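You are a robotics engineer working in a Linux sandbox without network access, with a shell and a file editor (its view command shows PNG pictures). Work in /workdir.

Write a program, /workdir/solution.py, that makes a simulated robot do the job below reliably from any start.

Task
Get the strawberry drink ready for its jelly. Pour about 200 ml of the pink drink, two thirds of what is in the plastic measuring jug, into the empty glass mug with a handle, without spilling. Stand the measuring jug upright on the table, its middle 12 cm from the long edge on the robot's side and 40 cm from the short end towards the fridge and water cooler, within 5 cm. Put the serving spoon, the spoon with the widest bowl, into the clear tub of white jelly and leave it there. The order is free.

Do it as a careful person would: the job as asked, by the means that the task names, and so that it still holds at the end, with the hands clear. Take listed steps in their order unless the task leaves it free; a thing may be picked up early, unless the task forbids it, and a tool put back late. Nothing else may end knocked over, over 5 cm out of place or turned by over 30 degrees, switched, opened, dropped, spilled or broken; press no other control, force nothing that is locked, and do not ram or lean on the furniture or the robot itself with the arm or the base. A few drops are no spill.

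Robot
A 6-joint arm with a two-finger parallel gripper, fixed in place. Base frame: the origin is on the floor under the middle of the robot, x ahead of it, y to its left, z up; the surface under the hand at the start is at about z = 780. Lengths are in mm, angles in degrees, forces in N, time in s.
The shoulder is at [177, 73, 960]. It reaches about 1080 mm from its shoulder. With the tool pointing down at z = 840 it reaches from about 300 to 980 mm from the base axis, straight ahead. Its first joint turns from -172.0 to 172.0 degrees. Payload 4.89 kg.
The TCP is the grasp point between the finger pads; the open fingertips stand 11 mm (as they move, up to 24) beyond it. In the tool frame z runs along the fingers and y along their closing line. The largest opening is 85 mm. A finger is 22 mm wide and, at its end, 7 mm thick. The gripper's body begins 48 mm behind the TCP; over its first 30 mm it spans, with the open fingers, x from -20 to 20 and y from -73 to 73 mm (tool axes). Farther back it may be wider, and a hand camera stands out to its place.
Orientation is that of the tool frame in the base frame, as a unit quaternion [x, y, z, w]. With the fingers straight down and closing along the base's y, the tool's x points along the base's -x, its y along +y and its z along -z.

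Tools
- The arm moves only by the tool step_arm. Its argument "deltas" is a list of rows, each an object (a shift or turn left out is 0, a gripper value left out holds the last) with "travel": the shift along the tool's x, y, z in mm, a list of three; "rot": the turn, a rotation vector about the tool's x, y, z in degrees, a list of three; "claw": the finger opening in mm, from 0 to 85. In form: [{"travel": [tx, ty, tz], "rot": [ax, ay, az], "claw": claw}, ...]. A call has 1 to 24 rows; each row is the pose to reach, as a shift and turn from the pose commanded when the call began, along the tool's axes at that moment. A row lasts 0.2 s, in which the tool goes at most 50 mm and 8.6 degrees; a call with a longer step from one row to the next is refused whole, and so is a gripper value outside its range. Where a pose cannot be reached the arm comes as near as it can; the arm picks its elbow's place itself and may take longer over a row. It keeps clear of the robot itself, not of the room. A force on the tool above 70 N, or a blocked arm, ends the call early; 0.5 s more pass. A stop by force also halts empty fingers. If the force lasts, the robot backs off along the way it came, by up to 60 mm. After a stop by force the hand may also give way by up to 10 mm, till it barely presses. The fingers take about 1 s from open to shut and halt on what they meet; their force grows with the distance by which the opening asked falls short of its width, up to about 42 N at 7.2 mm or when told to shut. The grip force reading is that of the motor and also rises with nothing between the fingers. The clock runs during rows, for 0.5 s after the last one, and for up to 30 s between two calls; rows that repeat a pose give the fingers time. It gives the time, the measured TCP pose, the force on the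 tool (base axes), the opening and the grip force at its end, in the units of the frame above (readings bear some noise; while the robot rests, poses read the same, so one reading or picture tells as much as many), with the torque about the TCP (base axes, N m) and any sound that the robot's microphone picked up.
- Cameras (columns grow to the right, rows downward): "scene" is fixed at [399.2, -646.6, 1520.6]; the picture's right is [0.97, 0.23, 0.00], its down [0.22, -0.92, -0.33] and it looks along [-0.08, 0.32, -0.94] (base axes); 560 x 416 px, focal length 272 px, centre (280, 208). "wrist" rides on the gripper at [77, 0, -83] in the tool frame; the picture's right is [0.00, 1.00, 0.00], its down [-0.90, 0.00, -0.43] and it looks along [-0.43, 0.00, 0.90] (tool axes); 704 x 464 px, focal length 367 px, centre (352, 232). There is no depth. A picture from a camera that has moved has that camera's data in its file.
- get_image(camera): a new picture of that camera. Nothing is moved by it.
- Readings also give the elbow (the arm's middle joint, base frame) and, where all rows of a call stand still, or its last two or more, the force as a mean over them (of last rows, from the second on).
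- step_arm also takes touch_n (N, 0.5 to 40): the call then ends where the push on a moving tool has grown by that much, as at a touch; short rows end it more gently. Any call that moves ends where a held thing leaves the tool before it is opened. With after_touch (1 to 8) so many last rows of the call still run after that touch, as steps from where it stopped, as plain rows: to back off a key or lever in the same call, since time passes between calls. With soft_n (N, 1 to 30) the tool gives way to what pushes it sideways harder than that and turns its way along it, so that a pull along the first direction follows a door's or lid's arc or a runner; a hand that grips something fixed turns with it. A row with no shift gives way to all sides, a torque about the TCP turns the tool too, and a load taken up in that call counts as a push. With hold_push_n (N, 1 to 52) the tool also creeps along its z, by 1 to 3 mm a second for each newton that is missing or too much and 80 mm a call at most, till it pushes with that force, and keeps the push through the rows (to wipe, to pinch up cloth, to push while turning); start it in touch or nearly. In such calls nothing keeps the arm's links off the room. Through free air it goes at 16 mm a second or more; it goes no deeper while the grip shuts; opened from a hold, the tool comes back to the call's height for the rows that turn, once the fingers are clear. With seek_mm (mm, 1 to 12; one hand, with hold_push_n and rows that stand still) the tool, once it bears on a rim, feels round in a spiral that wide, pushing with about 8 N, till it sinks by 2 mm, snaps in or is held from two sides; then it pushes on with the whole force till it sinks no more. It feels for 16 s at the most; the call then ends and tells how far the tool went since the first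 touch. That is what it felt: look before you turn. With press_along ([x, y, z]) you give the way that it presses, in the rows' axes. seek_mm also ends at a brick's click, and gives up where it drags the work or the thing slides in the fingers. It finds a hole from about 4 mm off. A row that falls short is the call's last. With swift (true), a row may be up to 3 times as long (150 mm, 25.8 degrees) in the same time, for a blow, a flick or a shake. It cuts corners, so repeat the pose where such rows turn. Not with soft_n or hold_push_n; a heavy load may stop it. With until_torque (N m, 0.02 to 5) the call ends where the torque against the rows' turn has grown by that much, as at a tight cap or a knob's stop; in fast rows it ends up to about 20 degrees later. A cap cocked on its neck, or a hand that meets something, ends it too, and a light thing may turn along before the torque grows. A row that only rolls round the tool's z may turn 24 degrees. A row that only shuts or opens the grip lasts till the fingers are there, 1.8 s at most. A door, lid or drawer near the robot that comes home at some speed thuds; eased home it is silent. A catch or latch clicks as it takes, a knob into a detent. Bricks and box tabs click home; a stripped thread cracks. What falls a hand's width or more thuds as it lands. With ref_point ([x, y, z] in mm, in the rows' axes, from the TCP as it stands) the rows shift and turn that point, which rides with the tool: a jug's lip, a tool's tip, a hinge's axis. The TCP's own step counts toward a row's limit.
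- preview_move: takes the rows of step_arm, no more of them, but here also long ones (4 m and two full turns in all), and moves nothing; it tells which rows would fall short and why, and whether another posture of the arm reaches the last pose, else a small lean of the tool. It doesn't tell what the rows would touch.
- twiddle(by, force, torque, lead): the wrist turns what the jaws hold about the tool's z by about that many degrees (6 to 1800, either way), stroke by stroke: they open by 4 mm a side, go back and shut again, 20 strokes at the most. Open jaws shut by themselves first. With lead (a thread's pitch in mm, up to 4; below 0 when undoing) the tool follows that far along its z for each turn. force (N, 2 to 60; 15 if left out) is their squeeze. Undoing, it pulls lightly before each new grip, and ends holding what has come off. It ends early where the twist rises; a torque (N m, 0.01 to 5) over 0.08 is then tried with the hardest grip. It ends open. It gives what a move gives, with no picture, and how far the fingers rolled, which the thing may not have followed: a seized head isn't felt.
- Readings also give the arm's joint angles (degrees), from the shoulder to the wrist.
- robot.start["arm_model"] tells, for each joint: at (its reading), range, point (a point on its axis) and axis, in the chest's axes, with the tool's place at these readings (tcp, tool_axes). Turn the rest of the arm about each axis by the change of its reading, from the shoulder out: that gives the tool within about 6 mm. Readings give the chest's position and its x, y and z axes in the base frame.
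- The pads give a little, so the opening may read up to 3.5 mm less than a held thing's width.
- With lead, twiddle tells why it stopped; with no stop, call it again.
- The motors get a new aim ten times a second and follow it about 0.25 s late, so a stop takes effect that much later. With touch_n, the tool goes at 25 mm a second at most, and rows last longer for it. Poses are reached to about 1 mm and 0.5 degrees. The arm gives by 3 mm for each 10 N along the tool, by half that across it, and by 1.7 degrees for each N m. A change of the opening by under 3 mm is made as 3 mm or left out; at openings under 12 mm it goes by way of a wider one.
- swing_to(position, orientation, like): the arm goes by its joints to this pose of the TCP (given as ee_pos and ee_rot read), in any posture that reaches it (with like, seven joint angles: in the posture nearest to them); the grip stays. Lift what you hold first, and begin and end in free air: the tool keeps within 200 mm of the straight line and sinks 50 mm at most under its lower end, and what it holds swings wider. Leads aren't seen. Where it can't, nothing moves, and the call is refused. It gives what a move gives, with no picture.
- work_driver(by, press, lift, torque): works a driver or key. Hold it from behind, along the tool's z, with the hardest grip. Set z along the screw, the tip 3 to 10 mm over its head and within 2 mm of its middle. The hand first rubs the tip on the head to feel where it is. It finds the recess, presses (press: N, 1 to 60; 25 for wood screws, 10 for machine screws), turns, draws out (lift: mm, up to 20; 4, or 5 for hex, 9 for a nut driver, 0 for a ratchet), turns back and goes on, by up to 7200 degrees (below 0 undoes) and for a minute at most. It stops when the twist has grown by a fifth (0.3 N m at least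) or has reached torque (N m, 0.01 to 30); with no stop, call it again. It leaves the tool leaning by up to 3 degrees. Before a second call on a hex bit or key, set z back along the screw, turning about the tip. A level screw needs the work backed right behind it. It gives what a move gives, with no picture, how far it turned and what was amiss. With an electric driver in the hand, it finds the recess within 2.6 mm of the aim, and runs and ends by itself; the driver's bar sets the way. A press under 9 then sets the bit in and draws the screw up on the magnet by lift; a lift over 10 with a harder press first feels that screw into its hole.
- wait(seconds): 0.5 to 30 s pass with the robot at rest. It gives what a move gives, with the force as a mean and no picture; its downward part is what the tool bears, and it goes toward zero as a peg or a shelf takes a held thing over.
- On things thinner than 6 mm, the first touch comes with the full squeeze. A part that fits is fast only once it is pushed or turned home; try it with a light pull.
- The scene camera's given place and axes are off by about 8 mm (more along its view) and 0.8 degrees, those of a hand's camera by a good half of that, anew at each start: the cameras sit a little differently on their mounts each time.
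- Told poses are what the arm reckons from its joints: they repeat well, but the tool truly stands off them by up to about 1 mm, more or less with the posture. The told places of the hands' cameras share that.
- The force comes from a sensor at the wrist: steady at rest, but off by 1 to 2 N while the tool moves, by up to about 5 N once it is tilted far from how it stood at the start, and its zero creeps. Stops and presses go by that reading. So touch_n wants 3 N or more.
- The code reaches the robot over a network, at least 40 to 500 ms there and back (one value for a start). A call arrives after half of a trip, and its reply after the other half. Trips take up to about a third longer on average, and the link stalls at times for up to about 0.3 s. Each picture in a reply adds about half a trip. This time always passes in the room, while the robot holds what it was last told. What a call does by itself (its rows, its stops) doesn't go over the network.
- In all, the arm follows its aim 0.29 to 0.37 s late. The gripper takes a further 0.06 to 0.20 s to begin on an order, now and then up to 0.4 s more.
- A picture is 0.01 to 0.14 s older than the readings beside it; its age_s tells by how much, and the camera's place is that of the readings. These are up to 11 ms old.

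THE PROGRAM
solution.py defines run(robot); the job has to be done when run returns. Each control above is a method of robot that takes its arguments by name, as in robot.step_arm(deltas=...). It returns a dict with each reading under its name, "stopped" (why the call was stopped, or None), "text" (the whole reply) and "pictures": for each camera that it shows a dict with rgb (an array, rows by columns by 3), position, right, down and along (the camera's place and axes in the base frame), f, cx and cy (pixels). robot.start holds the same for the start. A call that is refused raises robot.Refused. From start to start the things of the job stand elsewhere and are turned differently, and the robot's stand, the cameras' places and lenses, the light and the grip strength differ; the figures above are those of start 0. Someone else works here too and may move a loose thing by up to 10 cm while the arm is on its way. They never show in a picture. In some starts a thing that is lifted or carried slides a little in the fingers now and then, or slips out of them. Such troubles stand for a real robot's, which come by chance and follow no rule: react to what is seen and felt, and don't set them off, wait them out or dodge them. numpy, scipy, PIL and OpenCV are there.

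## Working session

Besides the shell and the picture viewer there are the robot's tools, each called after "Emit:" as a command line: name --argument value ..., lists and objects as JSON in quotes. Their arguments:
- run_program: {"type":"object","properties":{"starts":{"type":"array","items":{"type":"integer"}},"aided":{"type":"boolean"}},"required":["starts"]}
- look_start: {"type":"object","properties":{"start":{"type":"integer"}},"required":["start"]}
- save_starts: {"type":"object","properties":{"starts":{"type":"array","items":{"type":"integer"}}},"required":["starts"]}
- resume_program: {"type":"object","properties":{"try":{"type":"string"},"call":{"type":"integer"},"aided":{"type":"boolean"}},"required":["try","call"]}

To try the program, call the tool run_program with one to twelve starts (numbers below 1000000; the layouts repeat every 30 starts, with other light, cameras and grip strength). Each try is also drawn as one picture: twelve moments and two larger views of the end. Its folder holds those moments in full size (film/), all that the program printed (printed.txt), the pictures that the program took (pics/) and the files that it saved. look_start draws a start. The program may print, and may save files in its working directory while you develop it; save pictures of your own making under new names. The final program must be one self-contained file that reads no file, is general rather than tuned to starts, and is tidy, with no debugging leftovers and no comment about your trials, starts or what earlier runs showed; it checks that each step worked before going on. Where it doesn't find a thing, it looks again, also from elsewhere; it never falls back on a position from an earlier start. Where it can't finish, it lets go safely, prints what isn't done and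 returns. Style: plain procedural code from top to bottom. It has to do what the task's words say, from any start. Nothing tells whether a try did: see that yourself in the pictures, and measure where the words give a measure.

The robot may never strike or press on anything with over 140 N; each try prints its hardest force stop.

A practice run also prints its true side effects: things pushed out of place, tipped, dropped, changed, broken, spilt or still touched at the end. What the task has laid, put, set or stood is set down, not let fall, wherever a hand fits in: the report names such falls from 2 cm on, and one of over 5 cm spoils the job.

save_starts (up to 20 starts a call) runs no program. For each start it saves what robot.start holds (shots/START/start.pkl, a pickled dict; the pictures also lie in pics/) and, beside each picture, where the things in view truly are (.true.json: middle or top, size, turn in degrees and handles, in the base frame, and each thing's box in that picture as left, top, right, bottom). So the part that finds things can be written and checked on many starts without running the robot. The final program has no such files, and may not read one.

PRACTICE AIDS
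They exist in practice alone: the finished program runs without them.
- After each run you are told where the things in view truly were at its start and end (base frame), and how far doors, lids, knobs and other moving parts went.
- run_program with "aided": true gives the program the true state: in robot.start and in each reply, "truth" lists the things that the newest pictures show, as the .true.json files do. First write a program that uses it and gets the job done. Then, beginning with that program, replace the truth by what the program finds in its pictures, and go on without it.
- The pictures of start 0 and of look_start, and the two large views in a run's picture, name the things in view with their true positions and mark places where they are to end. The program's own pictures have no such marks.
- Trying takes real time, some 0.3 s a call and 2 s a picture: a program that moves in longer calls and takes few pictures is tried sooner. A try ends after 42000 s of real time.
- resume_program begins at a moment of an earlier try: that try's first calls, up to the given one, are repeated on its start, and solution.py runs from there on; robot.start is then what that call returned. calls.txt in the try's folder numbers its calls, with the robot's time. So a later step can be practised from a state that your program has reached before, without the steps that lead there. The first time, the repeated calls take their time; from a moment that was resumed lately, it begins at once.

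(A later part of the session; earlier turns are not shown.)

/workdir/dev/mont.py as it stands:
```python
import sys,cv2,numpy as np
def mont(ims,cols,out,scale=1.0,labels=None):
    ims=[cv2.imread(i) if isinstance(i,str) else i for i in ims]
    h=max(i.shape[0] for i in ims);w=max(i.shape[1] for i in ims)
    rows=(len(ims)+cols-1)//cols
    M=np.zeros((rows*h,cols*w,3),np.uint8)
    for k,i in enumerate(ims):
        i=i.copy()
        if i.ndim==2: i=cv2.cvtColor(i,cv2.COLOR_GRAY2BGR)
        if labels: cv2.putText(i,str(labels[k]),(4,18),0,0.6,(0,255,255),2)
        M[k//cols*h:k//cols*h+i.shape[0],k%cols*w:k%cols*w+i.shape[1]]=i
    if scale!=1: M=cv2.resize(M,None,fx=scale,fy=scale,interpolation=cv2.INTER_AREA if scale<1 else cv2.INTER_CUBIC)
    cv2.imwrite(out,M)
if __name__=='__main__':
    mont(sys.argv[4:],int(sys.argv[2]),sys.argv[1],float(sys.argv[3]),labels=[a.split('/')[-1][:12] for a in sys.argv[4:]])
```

View /workdir/view/b.png

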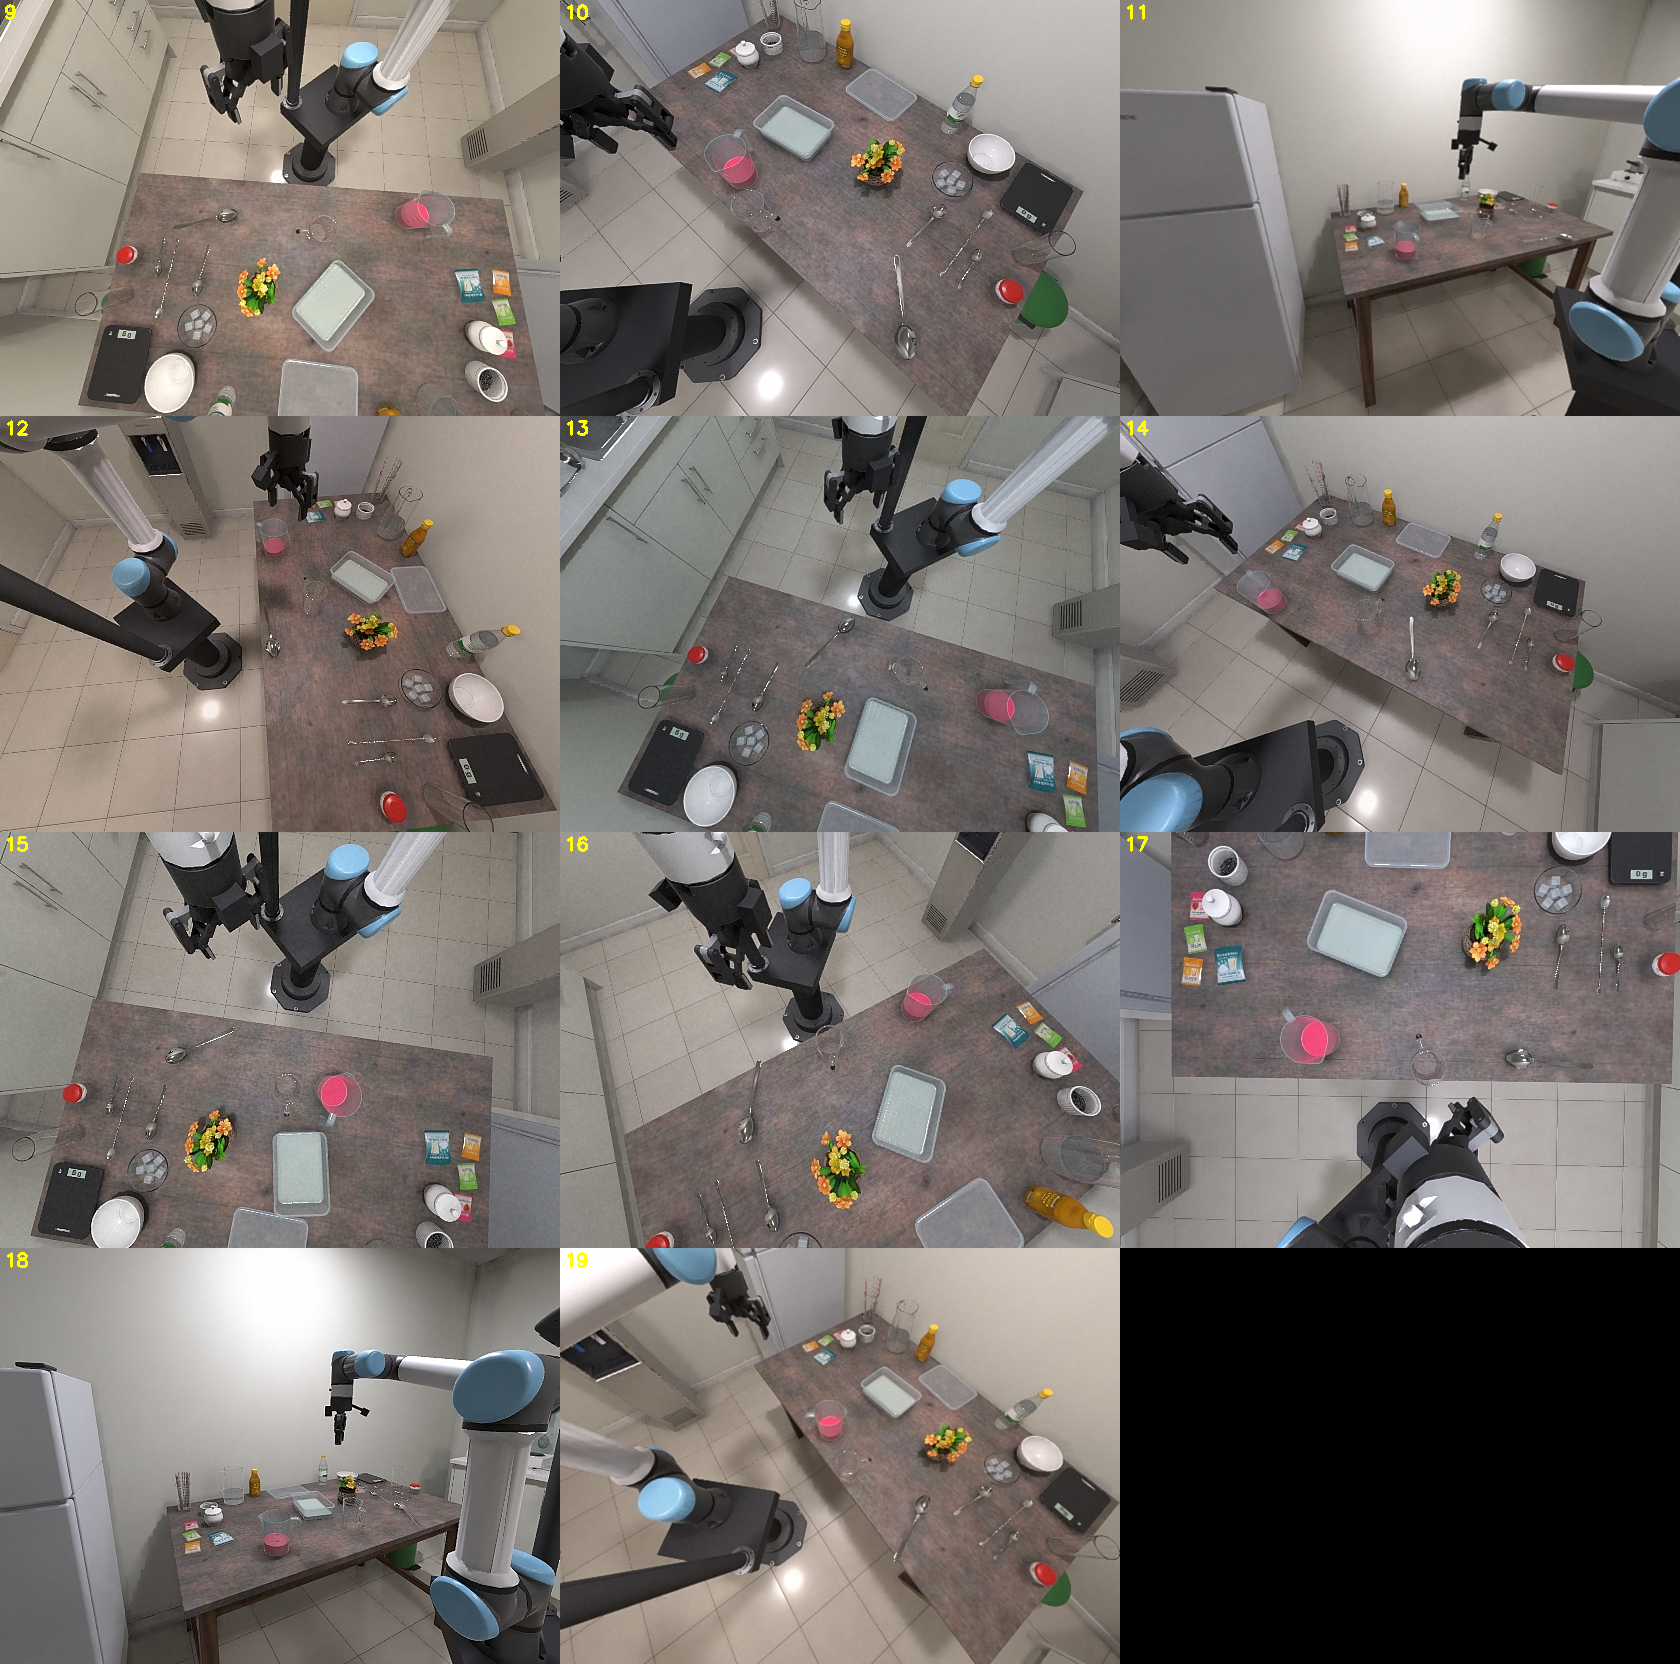

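```bash
cd /workdir && cat > dev/kin.py <<'E'
import numpy as np
from scipy.spatial.transform import Rotation as Rot
UP=np.array([0,0,1.])
BASE=np.array([60.,0,960.]);A2,A3,D4,D5,D6=425.,392.,134.,100.,242.
LO=np.array([-170,-95,2,-66,-170,-175.]);HI=np.array([170,112,164,273,170,175.])
def unit(v):
    v=np.asarray(v,float);return v/np.linalg.norm(v)
def fk(q):
    a,b,c,e5,f,g=np.radians(q)
    d=np.array([np.cos(a),np.sin(a),0]);n=np.array([-np.sin(a),np.cos(a),0])
    u=lambda t:d*np.sin(t)+UP*np.cos(t)
    el=BASE+A2*u(b);w1=el+A3*u(b+c);ph=b+c-e5
    e=u(ph+np.pi/2);w=u(ph+np.pi)
    w2=w1+D4*n;w3=w2+D5*e
    z=n*np.cos(f)+w*np.sin(f);x0=-e;y0=np.cross(z,x0)
    x=x0*np.cos(g)+y0*np.sin(g)
    return w3+D6*z,np.column_stack([x,np.cross(z,x),z]),[el,w1,w2,w3]
def ik(p,R,flip=1):
    z=R[:,2];c=p-D6*z-BASE;r=np.hypot(c[0],c[1])
    if r<D4+1:return None
    a=np.arctan2(c[1],c[0])-np.arcsin(D4/r)
    d=np.array([np.cos(a),np.sin(a),0]);n=np.array([-np.sin(a),np.cos(a),0])
    f=flip*np.arccos(np.clip(z@n,-1,1))
    ph=np.arctan2(-(z@d)*flip,-z[2]*flip)
    e=d*np.cos(ph)-UP*np.sin(ph)
    w=c-D5*e;h,v=w@d,w[2]
    k=(h*h+v*v-A2**2-A3**2)/(2*A2*A3)
    if abs(k)>1:return None
    cc=np.arccos(k);b=np.arctan2(h,v)-np.arctan2(A3*np.sin(cc),A2+A3*k)
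    g=np.arctan2(R[:,0]@np.cross(z,-e),R[:,0]@-e)
    q=np.degrees([a,b,cc,b+cc-ph,f,g])
    q[3]=(q[3]+76.5)%360-76.5
    q[0]=(q[0]+180)%360-180
    return q
def ok(q,m=2):
    return q is not None and (q>LO+m).all() and (q<HI-m).all()
def q6(r):
    j=r['joint angles'];return np.array(j[:2]+j[3:])
def q7(q):
    return [float(v) for v in (q[0],q[1],0,q[2],q[3],q[4],q[5])]
def pose(r):
    return np.array(r['ee_pos'],float),Rot.from_quat(r['ee_rot']).as_matrix()
CAMP=np.array([77,0,-83.]);CAMR=np.column_stack([[0,1,0],[-0.903,0,-0.43],[-0.43,0,0.903]])
def cam_pose(eye,target,right):
    al=unit(np.array(target)-eye);rt=unit(right-al*(al@right));C=np.column_stack([rt,np.cross(al,rt),al])
    R=Rot.from_matrix(C@CAMR.T).as_matrix()
    return eye-R@CAMP,R
def hv(deg):
    return np.array([np.cos(np.radians(deg)),np.sin(np.radians(deg)),0])
E
python3 -c "
import sys;sys.path.insert(0,'dev')
from kin import *
import pickle
for i in range(5):
    d=pickle.load(open(f'shots/{i}/start.pkl','rb'))
    p,R,_=fk(q6(d));print(p-d['ee_pos'],np.abs(R-pose(d)[1]).max(),ik(*pose(d))-q6(d))
rng=np.random.default_rng(0)
for i in range(5):
    q=rng.uniform([-90,-30,20,-60,-160,-170],[30,60,120,270,160,170]);p,R,_=fk(q);print(np.round(ik(p,R,np.sign(q[4]))-q,3))
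"
cat > solution.py <<'E'
import sys,os,pickle
sys.path.insert(0,'/workdir/dev')
import numpy as np
def run(robot):
    print(os.getcwd(),os.listdir('.'),os.path.exists('/workdir/dev/kin.py'))
    print([a for a in dir(robot) if not a.startswith('_')])
    print(robot.start.keys())
    print(robot.start.get('truth'))
    r=robot.step_arm(deltas=[{'travel':[0,0,-20]}])
    print(r.keys(),r['text'],r['pictures'].keys())
    r=robot.get_image(camera='wrist')
    print(r.keys(),r['text'],r['pictures'].keys())
    r=robot.wait(seconds=1)
    print(r.keys(),r['text'],r['pictures'].keys())
    r=robot.preview_move(deltas=[{'travel':[0,0,-20]},{'travel':[-2000,0,-20]}])
    print(r)
    r=robot.swing_to(position=[400,-300,1200],orientation=[0,1,0,0])
    print(r)
E
```

```text
[-0.28889754 -0.36052258  0.33535327] 1.165743911289697e-16 [ 0.05321864 -0.00467128  0.05341903  0.04874775  0.          0.05321864]
[-0.23013647  0.13975864  0.17173151] 0.000254669634103795 [0.0313415  0.02008749 0.00809315 0.02818064 0.         0.01674998]
[0.14931471 0.2305091  0.07754285] 0.00026004989898184214 [-0.01822723  0.01588662 -0.00253117  0.02759086 -0.00902708 -0.01821823]
[ 0.40625119  0.06302769 -0.04085324] 0.00038867487331736156 [-0.03377317 -0.06745382  0.05637547  0.00062495 -0.02556513 -0.04833977]
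[-0.24528349 -0.40985305  0.15831008] 1.2530965961735604e-16 [ 0.04309777  0.04423885 -0.02878368  0.01545517  0.          0.04309777]
[ 0.  0. -0. -0.  0.  0.]
[ 0.  0. -0.  0.  0.  0.]
[ 0.  0. -0.  0.  0. -0.]
[ 0. -0.  0.  0. -0.  0.]
[ 0. -0.  0.  0.  0.  0.]
```

Emit:
run_program --starts '[0]' --aided true

```text
start 0: the program crashed; ended at 3 s after 4 calls; force stops 0; side effects: none; picture: runs/002_start0/film.png
truly, at the start (base frame, mm): measuring jug middle [700.0, -307.0, 852.0], turned -163.0 degrees; glass mug middle [525.0, -467.0, 846.0], turned 59.0 degrees; table front strip top [442.0, -513.0, 780.0], turned -135.0 degrees; serving spoon middle [170.0, -806.0, 791.0], turned 74.0 degrees; clear plastic tub middle [666.0, -644.0, 812.0], turned 43.0 degrees
truly, at the end (base frame, mm): measuring jug middle [700.0, -307.0, 852.0], turned -163.0 degrees; glass mug middle [525.0, -467.0, 846.0], turned 59.0 degrees; table front strip top [442.0, -513.0, 780.0], turned -135.0 degrees; serving spoon middle [170.0, -806.0, 791.0], turned 74.0 degrees; clear plastic tub middle [666.0, -644.0, 812.0], turned 43.0 degrees
-467.0, 846.0], 'size': [137.0, 88.0, 132.0], 'yaw': 59.0, 'tilt': 0, 'foot_top_z': [780.0, 912.0]}, {'name': 'table front strip', 'top': [442.0, -513.0, 780.0], 'size': [1120.0, 240.0], 'yaw': -135.0}, {'name': 'serving spoon', 'centre': [170.0, -806.0, 791.0], 'size': [268.0, 57.0, 21.0], 'yaw': 74.0, 'tilt': 0, 'foot_top_z': [780.0, 802.0], 'handles': [[160.0, -842.0, 790.0]]}, {'name': 'clear plastic tub', 'centre': [666.0, -644.0, 812.0], 'size': [251.0, 178.0, 64.0], 'yaw': 43.0, 'tilt': 0, 'foot_top_z': [780.0, 844.0]}]
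dict_keys(['stopped', 'text', 'time', 'ee_pos', 'ee_rot', 'wrist_force', 'torque', 'gripper_width', 'grip_force', 'joint angles', 'elbow', "joints allow a turn about the tool's z of", 'chest position', 'chest axes', 'truth', 'pictures']) time: 0.9
ee_pos: [421.0, -327.8, 1168.3]
ee_rot: [0.0, 1.0, 0.0, 0.0]
wrist_force: [0.1, -0.3, -0.2]
torque: [0.02, 0.03, 0.0]
gripper_width: 85.3
grip_force: 0.1
joint angles: [-58.2, -3.0, 0.0, 89.2, 86.3, 90.0, -58.2]
elbow: [53.8, 23.0, 1383.9]
joints allow a turn about the tool's z of: [230.0, -110.0]
chest position: [-0.1, 0.0, 960.1]
chest axes: [[1.0, 0.0, 0.0], [0.0, 1.0, 0.0], [0.0, 0.0, 1.0]] dict_keys([])
dict_keys(['stopped', 'text', 'taken', 'truth', 'pictures']) taken dict_keys(['wrist'])
dict_keys(['stopped', 'text', 'time', 'ee_pos', 'ee_rot', 'wrist_force', 'mean force', 'torque', 'gripper_width', 'grip_force', 'joint angles', 'elbow', 'chest position', 'chest axes', 'truth', 'pictures']) time: 2.6
ee_pos: [421.0, -327.9, 1168.3]
ee_rot: [0.0, 1.0, 0.0, 0.0]
wrist_force: [0.0, -0.4, -0.3]
mean force: [0.01, -0.36, -0.21]
torque: [0.06, 0.02, -0.01]
gripper_width: 85.3
grip_force: 0.0
joint angles: [-58.2, -3.0, 0.0, 89.2, 86.2, 90.0, -58.2]
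elbow: [53.8, 23.0, 1383.9]
chest position: [-0.1, 0.0, 960.1]
chest axes: [[1.0, 0.0, 0.0], [0.0, 1.0, 0.0], [0.0, 0.0, 1.0]] dict_keys([])
Traceback (most recent call last):
  File "solution.py", line 15, in run
    r=robot.preview_move(deltas=[{'travel':[0,0,-20]},{'travel':[-2000,0,-20]}])
Refused: -2000 is not a number from -1500 to 1500
```

```bash
cd /workdir && ls -R runs | head -40; head -c 1200 runs/002_start0/printed.txt; cat runs/002_start0/calls.txt
```

```text
runs:
002_start0

runs/002_start0:
calls.txt
film
film.png
pics
printed.txt
solution.py

runs/002_start0/film:
00_0s.png
01_0s.png
02_0s.png
03_0s.png
04_0s.png
05_0s.png
06_3s.png
07_3s.png
08_3s.png
09_3s.png
10_3s.png
11_3s.png

runs/002_start0/pics:
000_scene.json
000_scene.png
000_wrist.json
000_wrist.png
002_wrist.json
002_wrist.png
/workdir/runs/002_start0 ['.link', 'solution.py', 'printed.txt', 'pics'] True
['Refused', 'start']
dict_keys(['stopped', 'text', 'time', 'ee_pos', 'ee_rot', 'wrist_force', 'torque', 'gripper_width', 'grip_force', 'joint angles', 'elbow', 'chest position', 'chest axes', 'truth', 'pictures', 'arm_model'])
[{'name': 'measuring jug', 'centre': [700.0, -307.0, 852.0], 'size': [173.0, 120.0, 145.0], 'yaw': -163.0, 'tilt': 0, 'foot_top_z': [780.0, 925.0], 'handles': [[623.0, -330.0, 860.0]]}, {'name': 'glass mug', 'centre': [525.0, -467.0, 846.0], 'size': [137.0, 88.0, 132.0], 'yaw': 59.0, 'tilt': 0, 'foot_top_z': [780.0, 912.0]}, {'name': 'table front strip', 'top': [442.0, -513.0, 780.0], 'size': [1120.0, 240.0], 'yaw': -135.0}, {'name': 'serving spoon', 'centre': [170.0, -806.0, 791.0], 'size': [268.0, 57.0, 21.0], 'yaw': 74.0, 'tilt': 0, 'foot_top_z': [780.0, 802.0], 'handles': [[160.0, -842.0, 790.0]]}, {'name': 'clear plastic tub', 'centre': [666.0, -644.0, 812.0],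 'size': [251.0, 178.0, 64.0], 'yaw': 43.0, 'tilt': 0, 'foot_top_z': [780.0, 844.0]}]
dict_keys(['stopped', 'text', 'time', 'ee_pos', 'ee_rot', 'wrist_force', 'torque', 'gripper_width', 'grip_force', 'joint angles', 'elbow1 0.9 s step_arm
2 1.0 s get_image
3 2.6 s wait
```

```bash
cd /workdir && cat > dev/ex.py <<'E'
from kin import *
import pickle
def truth(r):
    return {t['name']:t for t in r['truth']}
def swing(robot,p,R,flip=1):
    q=ik(p,R,flip)
    if not ok(q):
        print('no ik',np.round(p),q);return None
    try:
        r=robot.swing_to(position=[float(v) for v in p],orientation=[float(v) for v in Rot.from_matrix(R).as_quat()],like=q7(q))
    except robot.Refused as e:
        print('refused',e);return None
    if r['stopped']:print('STOP',r['stopped'])
    return r
def line(robot,r,p,R,claw=None,v=40,w=7,**kw):
    p0,R0=pose(r)
    t=R0.T@(p-p0);rv=np.degrees(Rot.from_matrix(R0.T@R).as_rotvec())
    n=int(np.ceil(max(np.linalg.norm(t)/v,np.linalg.norm(rv)/w,1)))
    if n>24:
        m=Rot.from_rotvec(np.radians(rv/2)).as_matrix()
        r=line(robot,r,(p+p0)/2,R0@m,claw,v,w,**kw)
        if r['stopped']:return r
        return line(robot,r,p,R,claw,v,w,**kw)
    rows=[{'travel':(t*k/n).tolist(),'rot':(rv*k/n).tolist()} for k in range(1,n+1)]
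    if claw is not None:
        for x in rows:x['claw']=claw
    r=robot.step_arm(deltas=rows,**kw)
    if r['stopped']:print('STOP',r['stopped'])
    return r
def view(robot,eye,target,rights):
    best=None
    for rt in rights:
        p,R=cam_pose(np.array(eye,float),np.array(target,float),rt)
        q=ik(p,R)
        if ok(q,4):
            J=fk(q)[2]
            if min(j[2] for j in J)<960 or p[2]<830: continue
            best=(p,R);break
    if best is None: print('no view',eye);return
    r=swing(robot,*best)
    if r: 
        robot.get_image(camera='wrist');print('view',np.round(eye),np.round(target),r['time'])
    return r
E
cat > solution.py <<'E'
import sys,os,pickle
sys.path.insert(0,'/workdir/dev')
from ex import *
def run(robot):
    T=truth(robot.start)
    j=np.array(T['measuring jug']['centre']);m=np.array(T['glass mug']['centre'])
    s=np.array(T['serving spoon']['centre']);t=np.array(T['clear plastic tub']['centre'])
    view(robot,j+[0,0,280],j,[hv(90)])
    for a,el,d in [(-163,50,260),(-163,25,270),(-200,25,270),(107,30,270),(107,12,270),(107,55,270),(60,50,270)]:
        eye=j+d*(hv(a)*np.cos(np.radians(el))+UP*np.sin(np.radians(el)))
        view(robot,eye,j,[hv(a-90),hv(a+90)])
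    view(robot,j+[-100,0,330],j,[hv(90)])
    view(robot,m+[0,0,280],m,[hv(90)])
    for a,el,d in [(149,50,260),(149,20,260)]:
        eye=m+d*(hv(a)*np.cos(np.radians(el))+UP*np.sin(np.radians(el)))
        view(robot,eye,m,[hv(a-90),hv(a+90)])
    view(robot,m+[0,0,380],m,[hv(45)])
    view(robot,t+[0,0,350],t,[hv(45)])
    view(robot,t+[-130,130,300],t,[hv(45)])
    view(robot,s+[0,0,330],s,[hv(74)])
    view(robot,s+hv(164)*150+[0,0,200],s,[hv(74)])
    view(robot,s+hv(164)*220+[0,0,130],s,[hv(74)])
    view(robot,s+[0,200,400],s,[hv(45)])
E
```

```text
(no output)
```

Emit:
run_program --starts '[0]' --aided true

```text
start 0: the program ran to its end; ended at 38 s after 34 calls; force stops 0; side effects: none; picture: runs/003_start0/film.png
truly, at the start (base frame, mm): measuring jug middle [700.0, -307.0, 852.0], turned -163.0 degrees; glass mug middle [525.0, -467.0, 846.0], turned 59.0 degrees; table front strip top [442.0, -513.0, 780.0], turned -135.0 degrees; serving spoon middle [170.0, -806.0, 791.0], turned 74.0 degrees; clear plastic tub middle [666.0, -644.0, 812.0], turned 43.0 degrees
truly, at the end (base frame, mm): measuring jug middle [700.0, -307.0, 852.0], turned -163.0 degrees; glass mug middle [525.0, -467.0, 846.0], turned 59.0 degrees; table front strip top [442.0, -513.0, 780.0], turned -135.0 degrees; serving spoon middle [170.0, -806.0, 791.0], turned 74.0 degrees; clear plastic tub middle [666.0, -644.0, 812.0], turned 43.0 degrees; artificial flower bunch middle [496.0, -839.0, 877.0], turned -135.0 degrees
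view [ 700. -307. 1132.] [ 700. -307.  852.] 2.4
view [ 540. -356. 1051.] [ 700. -307.  852.] 4.8
view [ 466. -379.  966.] [ 700. -307.  852.] 6.3
view [ 470. -223.  966.] [ 700. -307.  852.] 8.4
view [632. -83. 987.] [ 700. -307.  852.] 10.8
view [623. -54. 908.] [ 700. -307.  852.] 12.4
view [ 655. -159. 1073.] [ 700. -307.  852.] 14.7
view [ 787. -157. 1059.] [ 700. -307.  852.] 16.8
view [ 600. -307. 1182.] [ 700. -307.  852.] 20.4
view [ 525. -467. 1126.] [ 525. -467.  846.] 21.7
view [ 382. -381. 1045.] [ 525. -467.  846.] 23.8
view [ 316. -341.  935.] [ 525. -467.  846.] 25.8
view [ 525. -467. 1226.] [ 525. -467.  846.] 29.6
no view [ 666. -644. 1162.]
view [ 536. -514. 1112.] [ 666. -644.  812.] 31.8
no view [ 170. -806. 1121.]
view [  26. -765.  991.] [ 170. -806.  791.] 34.2
view [ -41. -745.  921.] [ 170. -806.  791.] 35.7
view [ 170. -606. 1191.] [ 170. -806.  791.] 38.0
```

```bash
cd /workdir && ls runs/003_start0/pics/*wrist.png; f=(runs/003_start0/pics/*wrist.png); python3 dev/mont.py view/a.png 3 1 ${f[@]:1:9}; python3 dev/mont.py view/b.png 3 1 ${f[@]:10:9}
```

```text
runs/003_start0/pics/000_wrist.png
runs/003_start0/pics/002_wrist.png
runs/003_start0/pics/004_wrist.png
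runs/003_start0/pics/007_wrist.png
runs/003_start0/pics/009_wrist.png
runs/003_start0/pics/011_wrist.png
runs/003_start0/pics/014_wrist.png
runs/003_start0/pics/016_wrist.png
runs/003_start0/pics/018_wrist.png
runs/003_start0/pics/021_wrist.png
runs/003_start0/pics/023_wrist.png
runs/003_start0/pics/025_wrist.png
runs/003_start0/pics/028_wrist.png
runs/003_start0/pics/030_wrist.png
runs/003_start0/pics/033_wrist.png
runs/003_start0/pics/035_wrist.png
runs/003_start0/pics/037_wrist.png
runs/003_start0/pics/040_wrist.png
```

View /workdir/view/a.png

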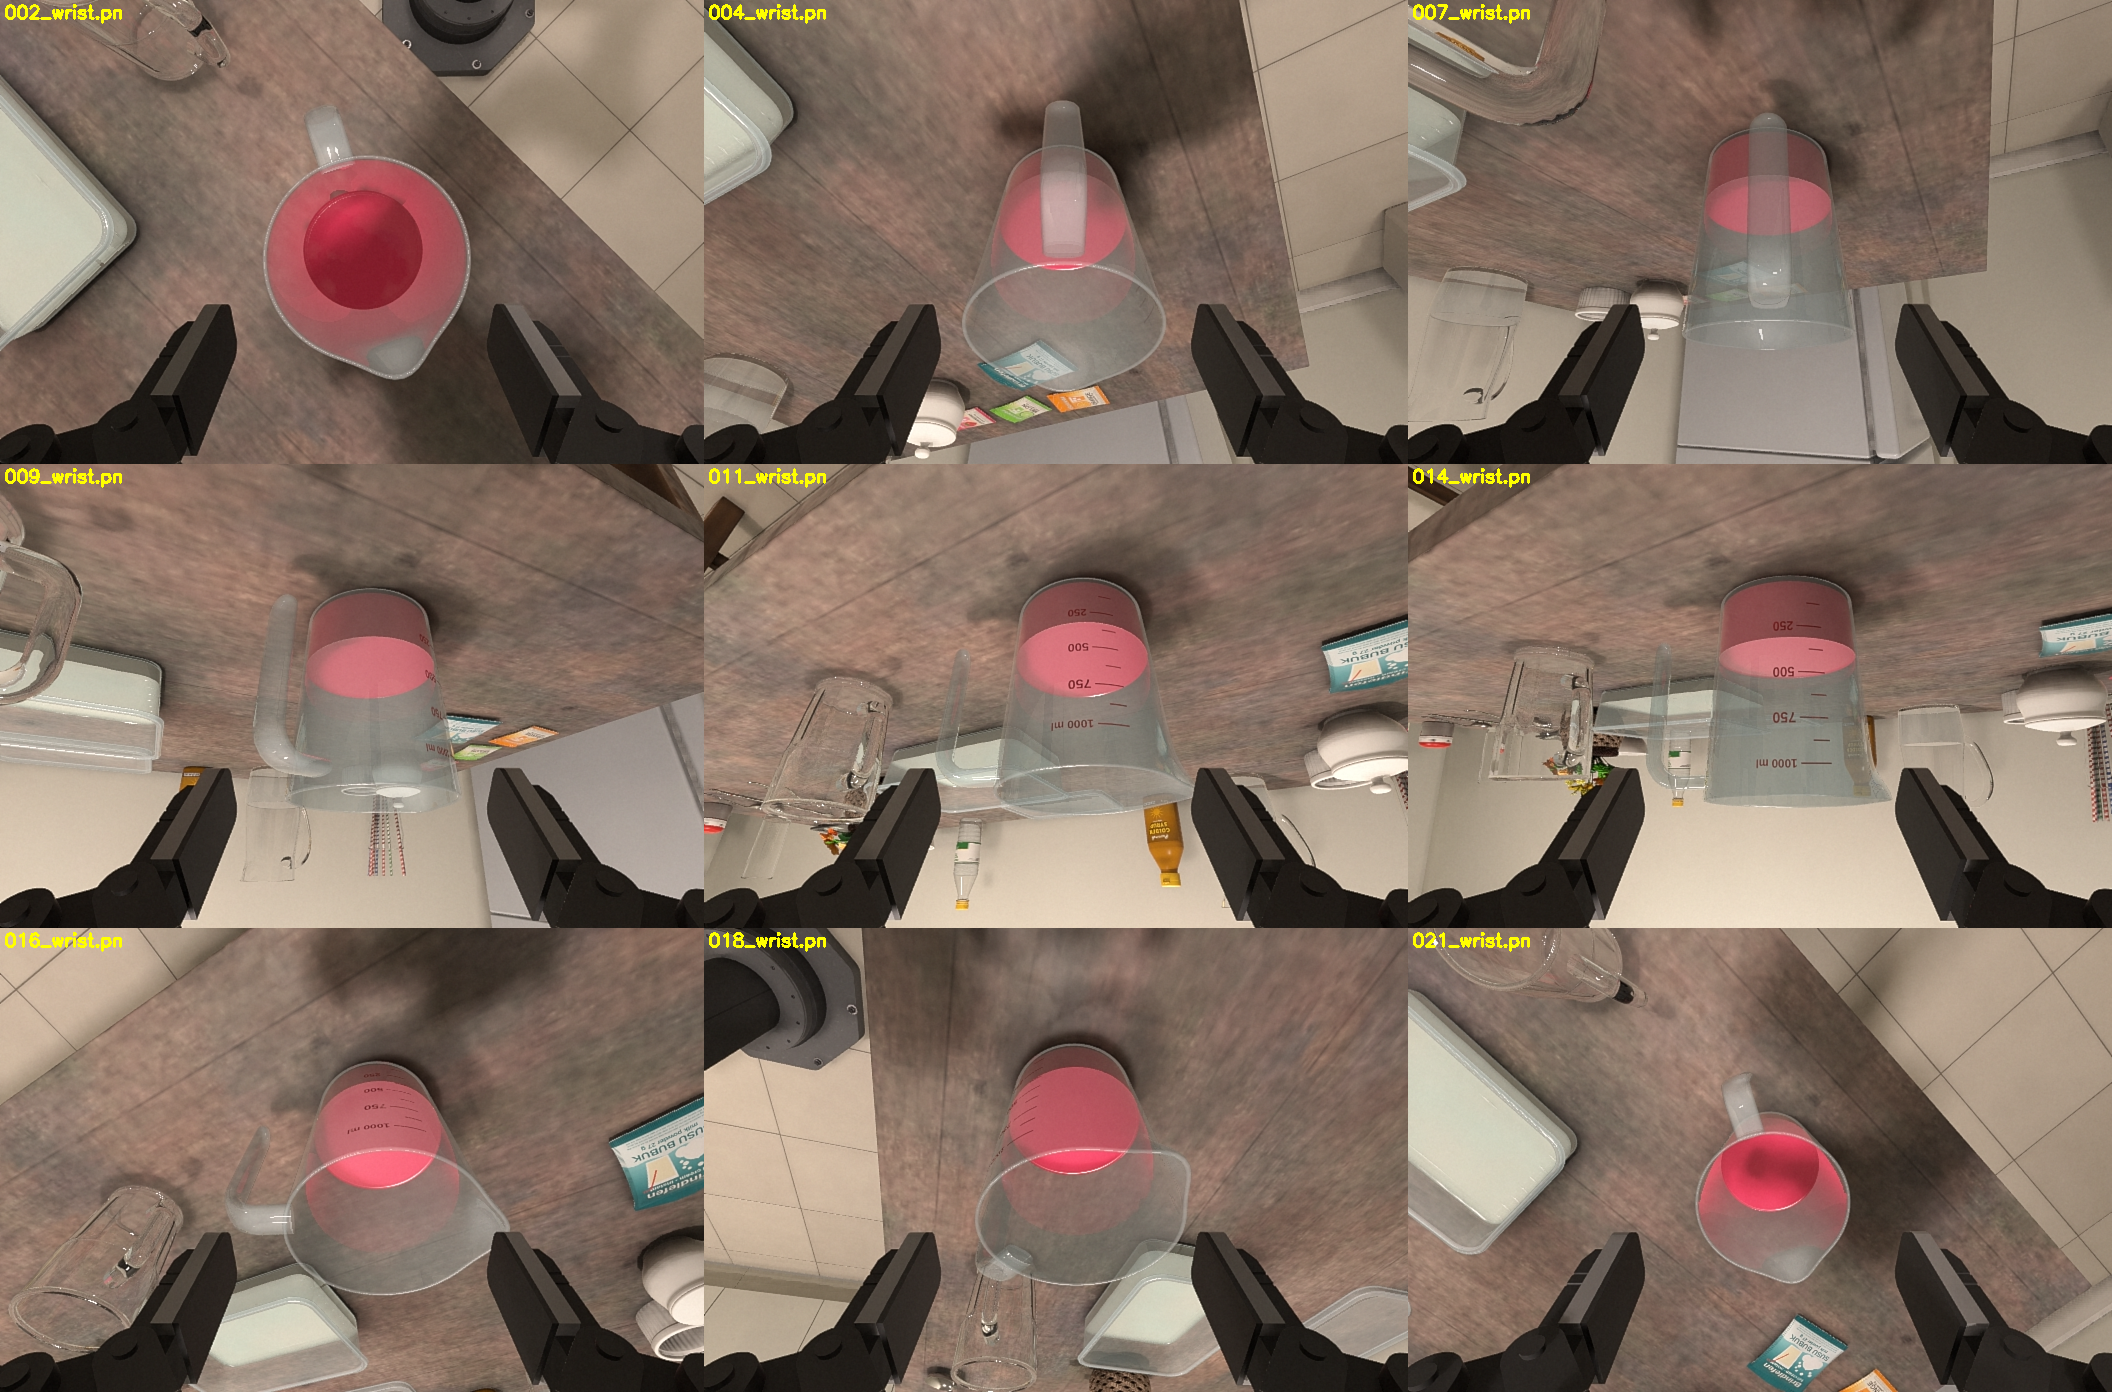

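View /workdir/view/b.png

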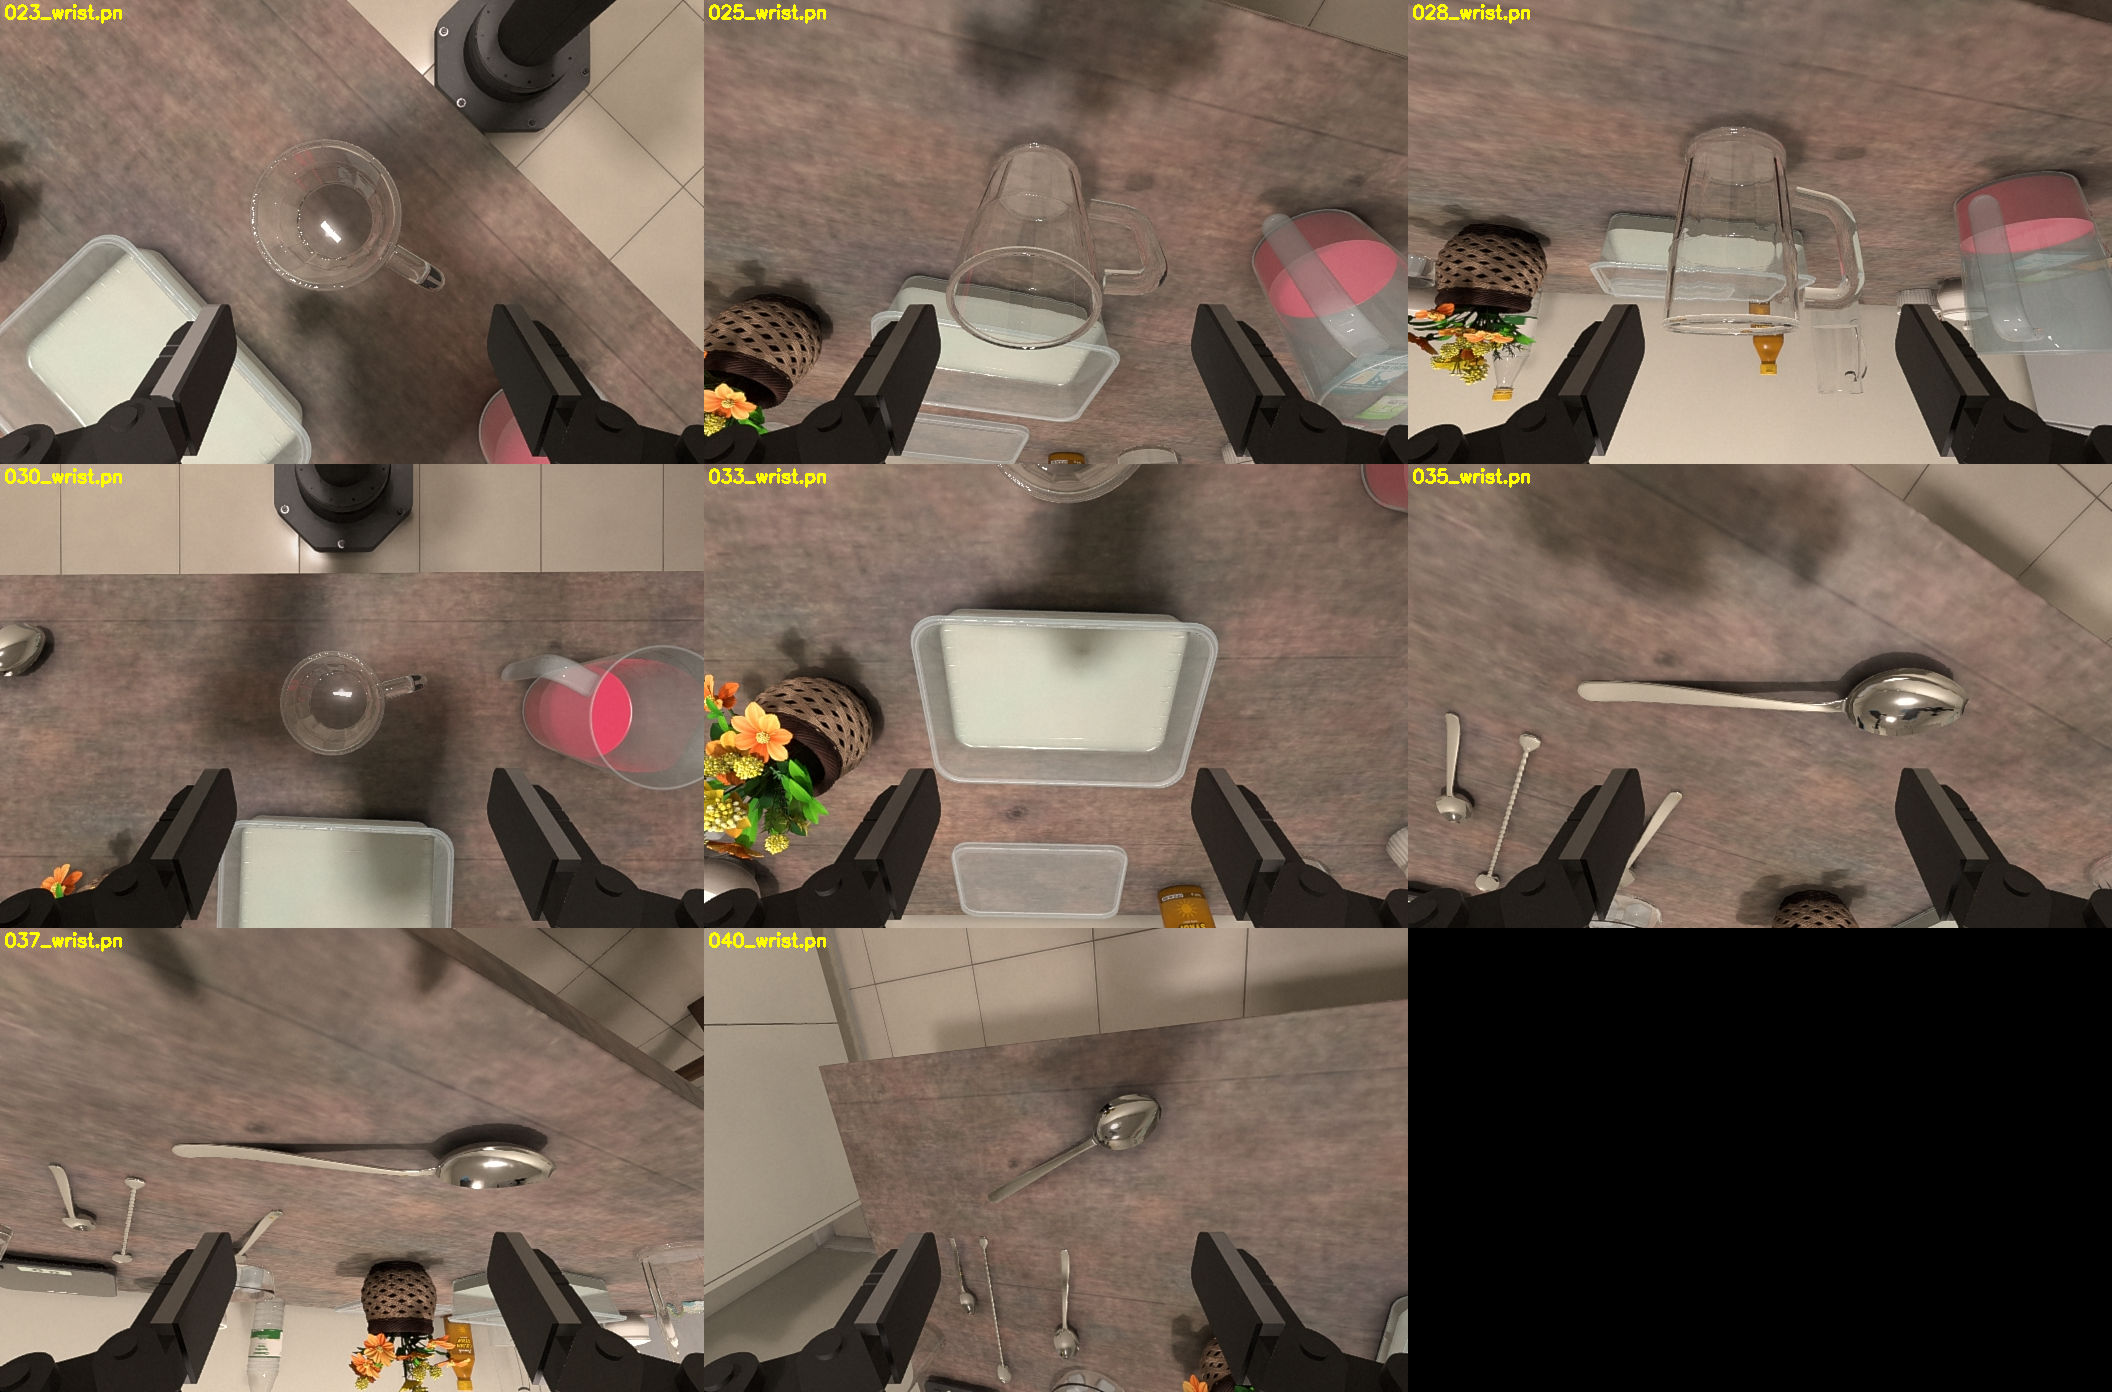

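```bash
cd /workdir && cat > dev/vis.py <<'E'
import json,cv2,numpy as np
from kin import *
from mont import mont
def load(path):
    p={k:(np.array(v,float) if isinstance(v,list) else v) for k,v in json.load(open(path.replace('.png','.json'))).items()}
    p['rgb']=cv2.imread(path)[:,:,::-1].copy();return p
def proj(p,X):
    d=np.asarray(X,float)-p['position'];z=np.maximum(d@p['along'],1e-3)
    return np.stack([p['cx']-.5+p['f']*(d@p['right'])/z,p['cy']-.5+p['f']*(d@p['down'])/z],-1)
def ray(p,uv):
    uv=np.asarray(uv,float)
    return p['along']+((uv[...,0:1]-p['cx']+.5)*p['right']+(uv[...,1:2]-p['cy']+.5)*p['down'])/p['f']
def onz(p,uv,z):
    d=ray(p,uv);return p['position']+d*((z-p['position'][2])/d[...,2:3])
def plane(p,o,a,b,ar,br,s=4,grid=10):
    A,B=np.meshgrid(np.arange(ar[0],ar[1],1/s),np.arange(br[1],br[0],-1/s))
    uv=proj(p,np.array(o)+A[...,None]*a+B[...,None]*b).astype(np.float32)
    im=cv2.remap(p['rgb'],uv[...,0],uv[...,1],cv2.INTER_CUBIC)[:,:,::-1].copy()
    if grid:
        o2=im.copy()
        for x in range(int(np.ceil(ar[0]/grid))*grid,ar[1],grid):
            cv2.line(o2,(int((x-ar[0])*s),0),(int((x-ar[0])*s),im.shape[0]),(0,255,0) if x%50==0 else (255,255,0),1)
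        for y in range(int(np.ceil(br[0]/grid))*grid,br[1],grid):
            cv2.line(o2,(0,int((br[1]-y)*s)),(im.shape[1],int((br[1]-y)*s)),(0,255,0) if y%50==0 else (255,255,0),1)
        im=cv2.addWeighted(im,.75,o2,.25,0)
        for x in range(int(np.ceil(ar[0]/20))*20,ar[1],20):cv2.putText(im,str(x),(int((x-ar[0])*s),12),0,.4,(0,255,255),1)
        for y in range(int(np.ceil(br[0]/20))*20,br[1],20):cv2.putText(im,str(y),(0,int((br[1]-y)*s)),0,.4,(0,255,255),1)
    return im
E
python3 -c "
import sys;sys.path.insert(0,'dev')
from vis import *
L=lambda n:load(f'runs/003_start0/pics/{n:03d}_wrist.png')
c=np.array([700,-307,780.]);h=hv(-163)
ims=[plane(L(n),c,h,UP,(-110,110),(-20,170),4) for n in (14,11)]
ims+=[plane(L(2),c+[0,0,z],h,hv(-73),(-110,110),(-95,95),4) for z in (145,)]
ims+=[plane(L(7),c+h*82,hv(-73),UP,(-110,110),(-20,170),4)]
mont(ims,2,'view/a.png')
"
```

```text
(no output)
```

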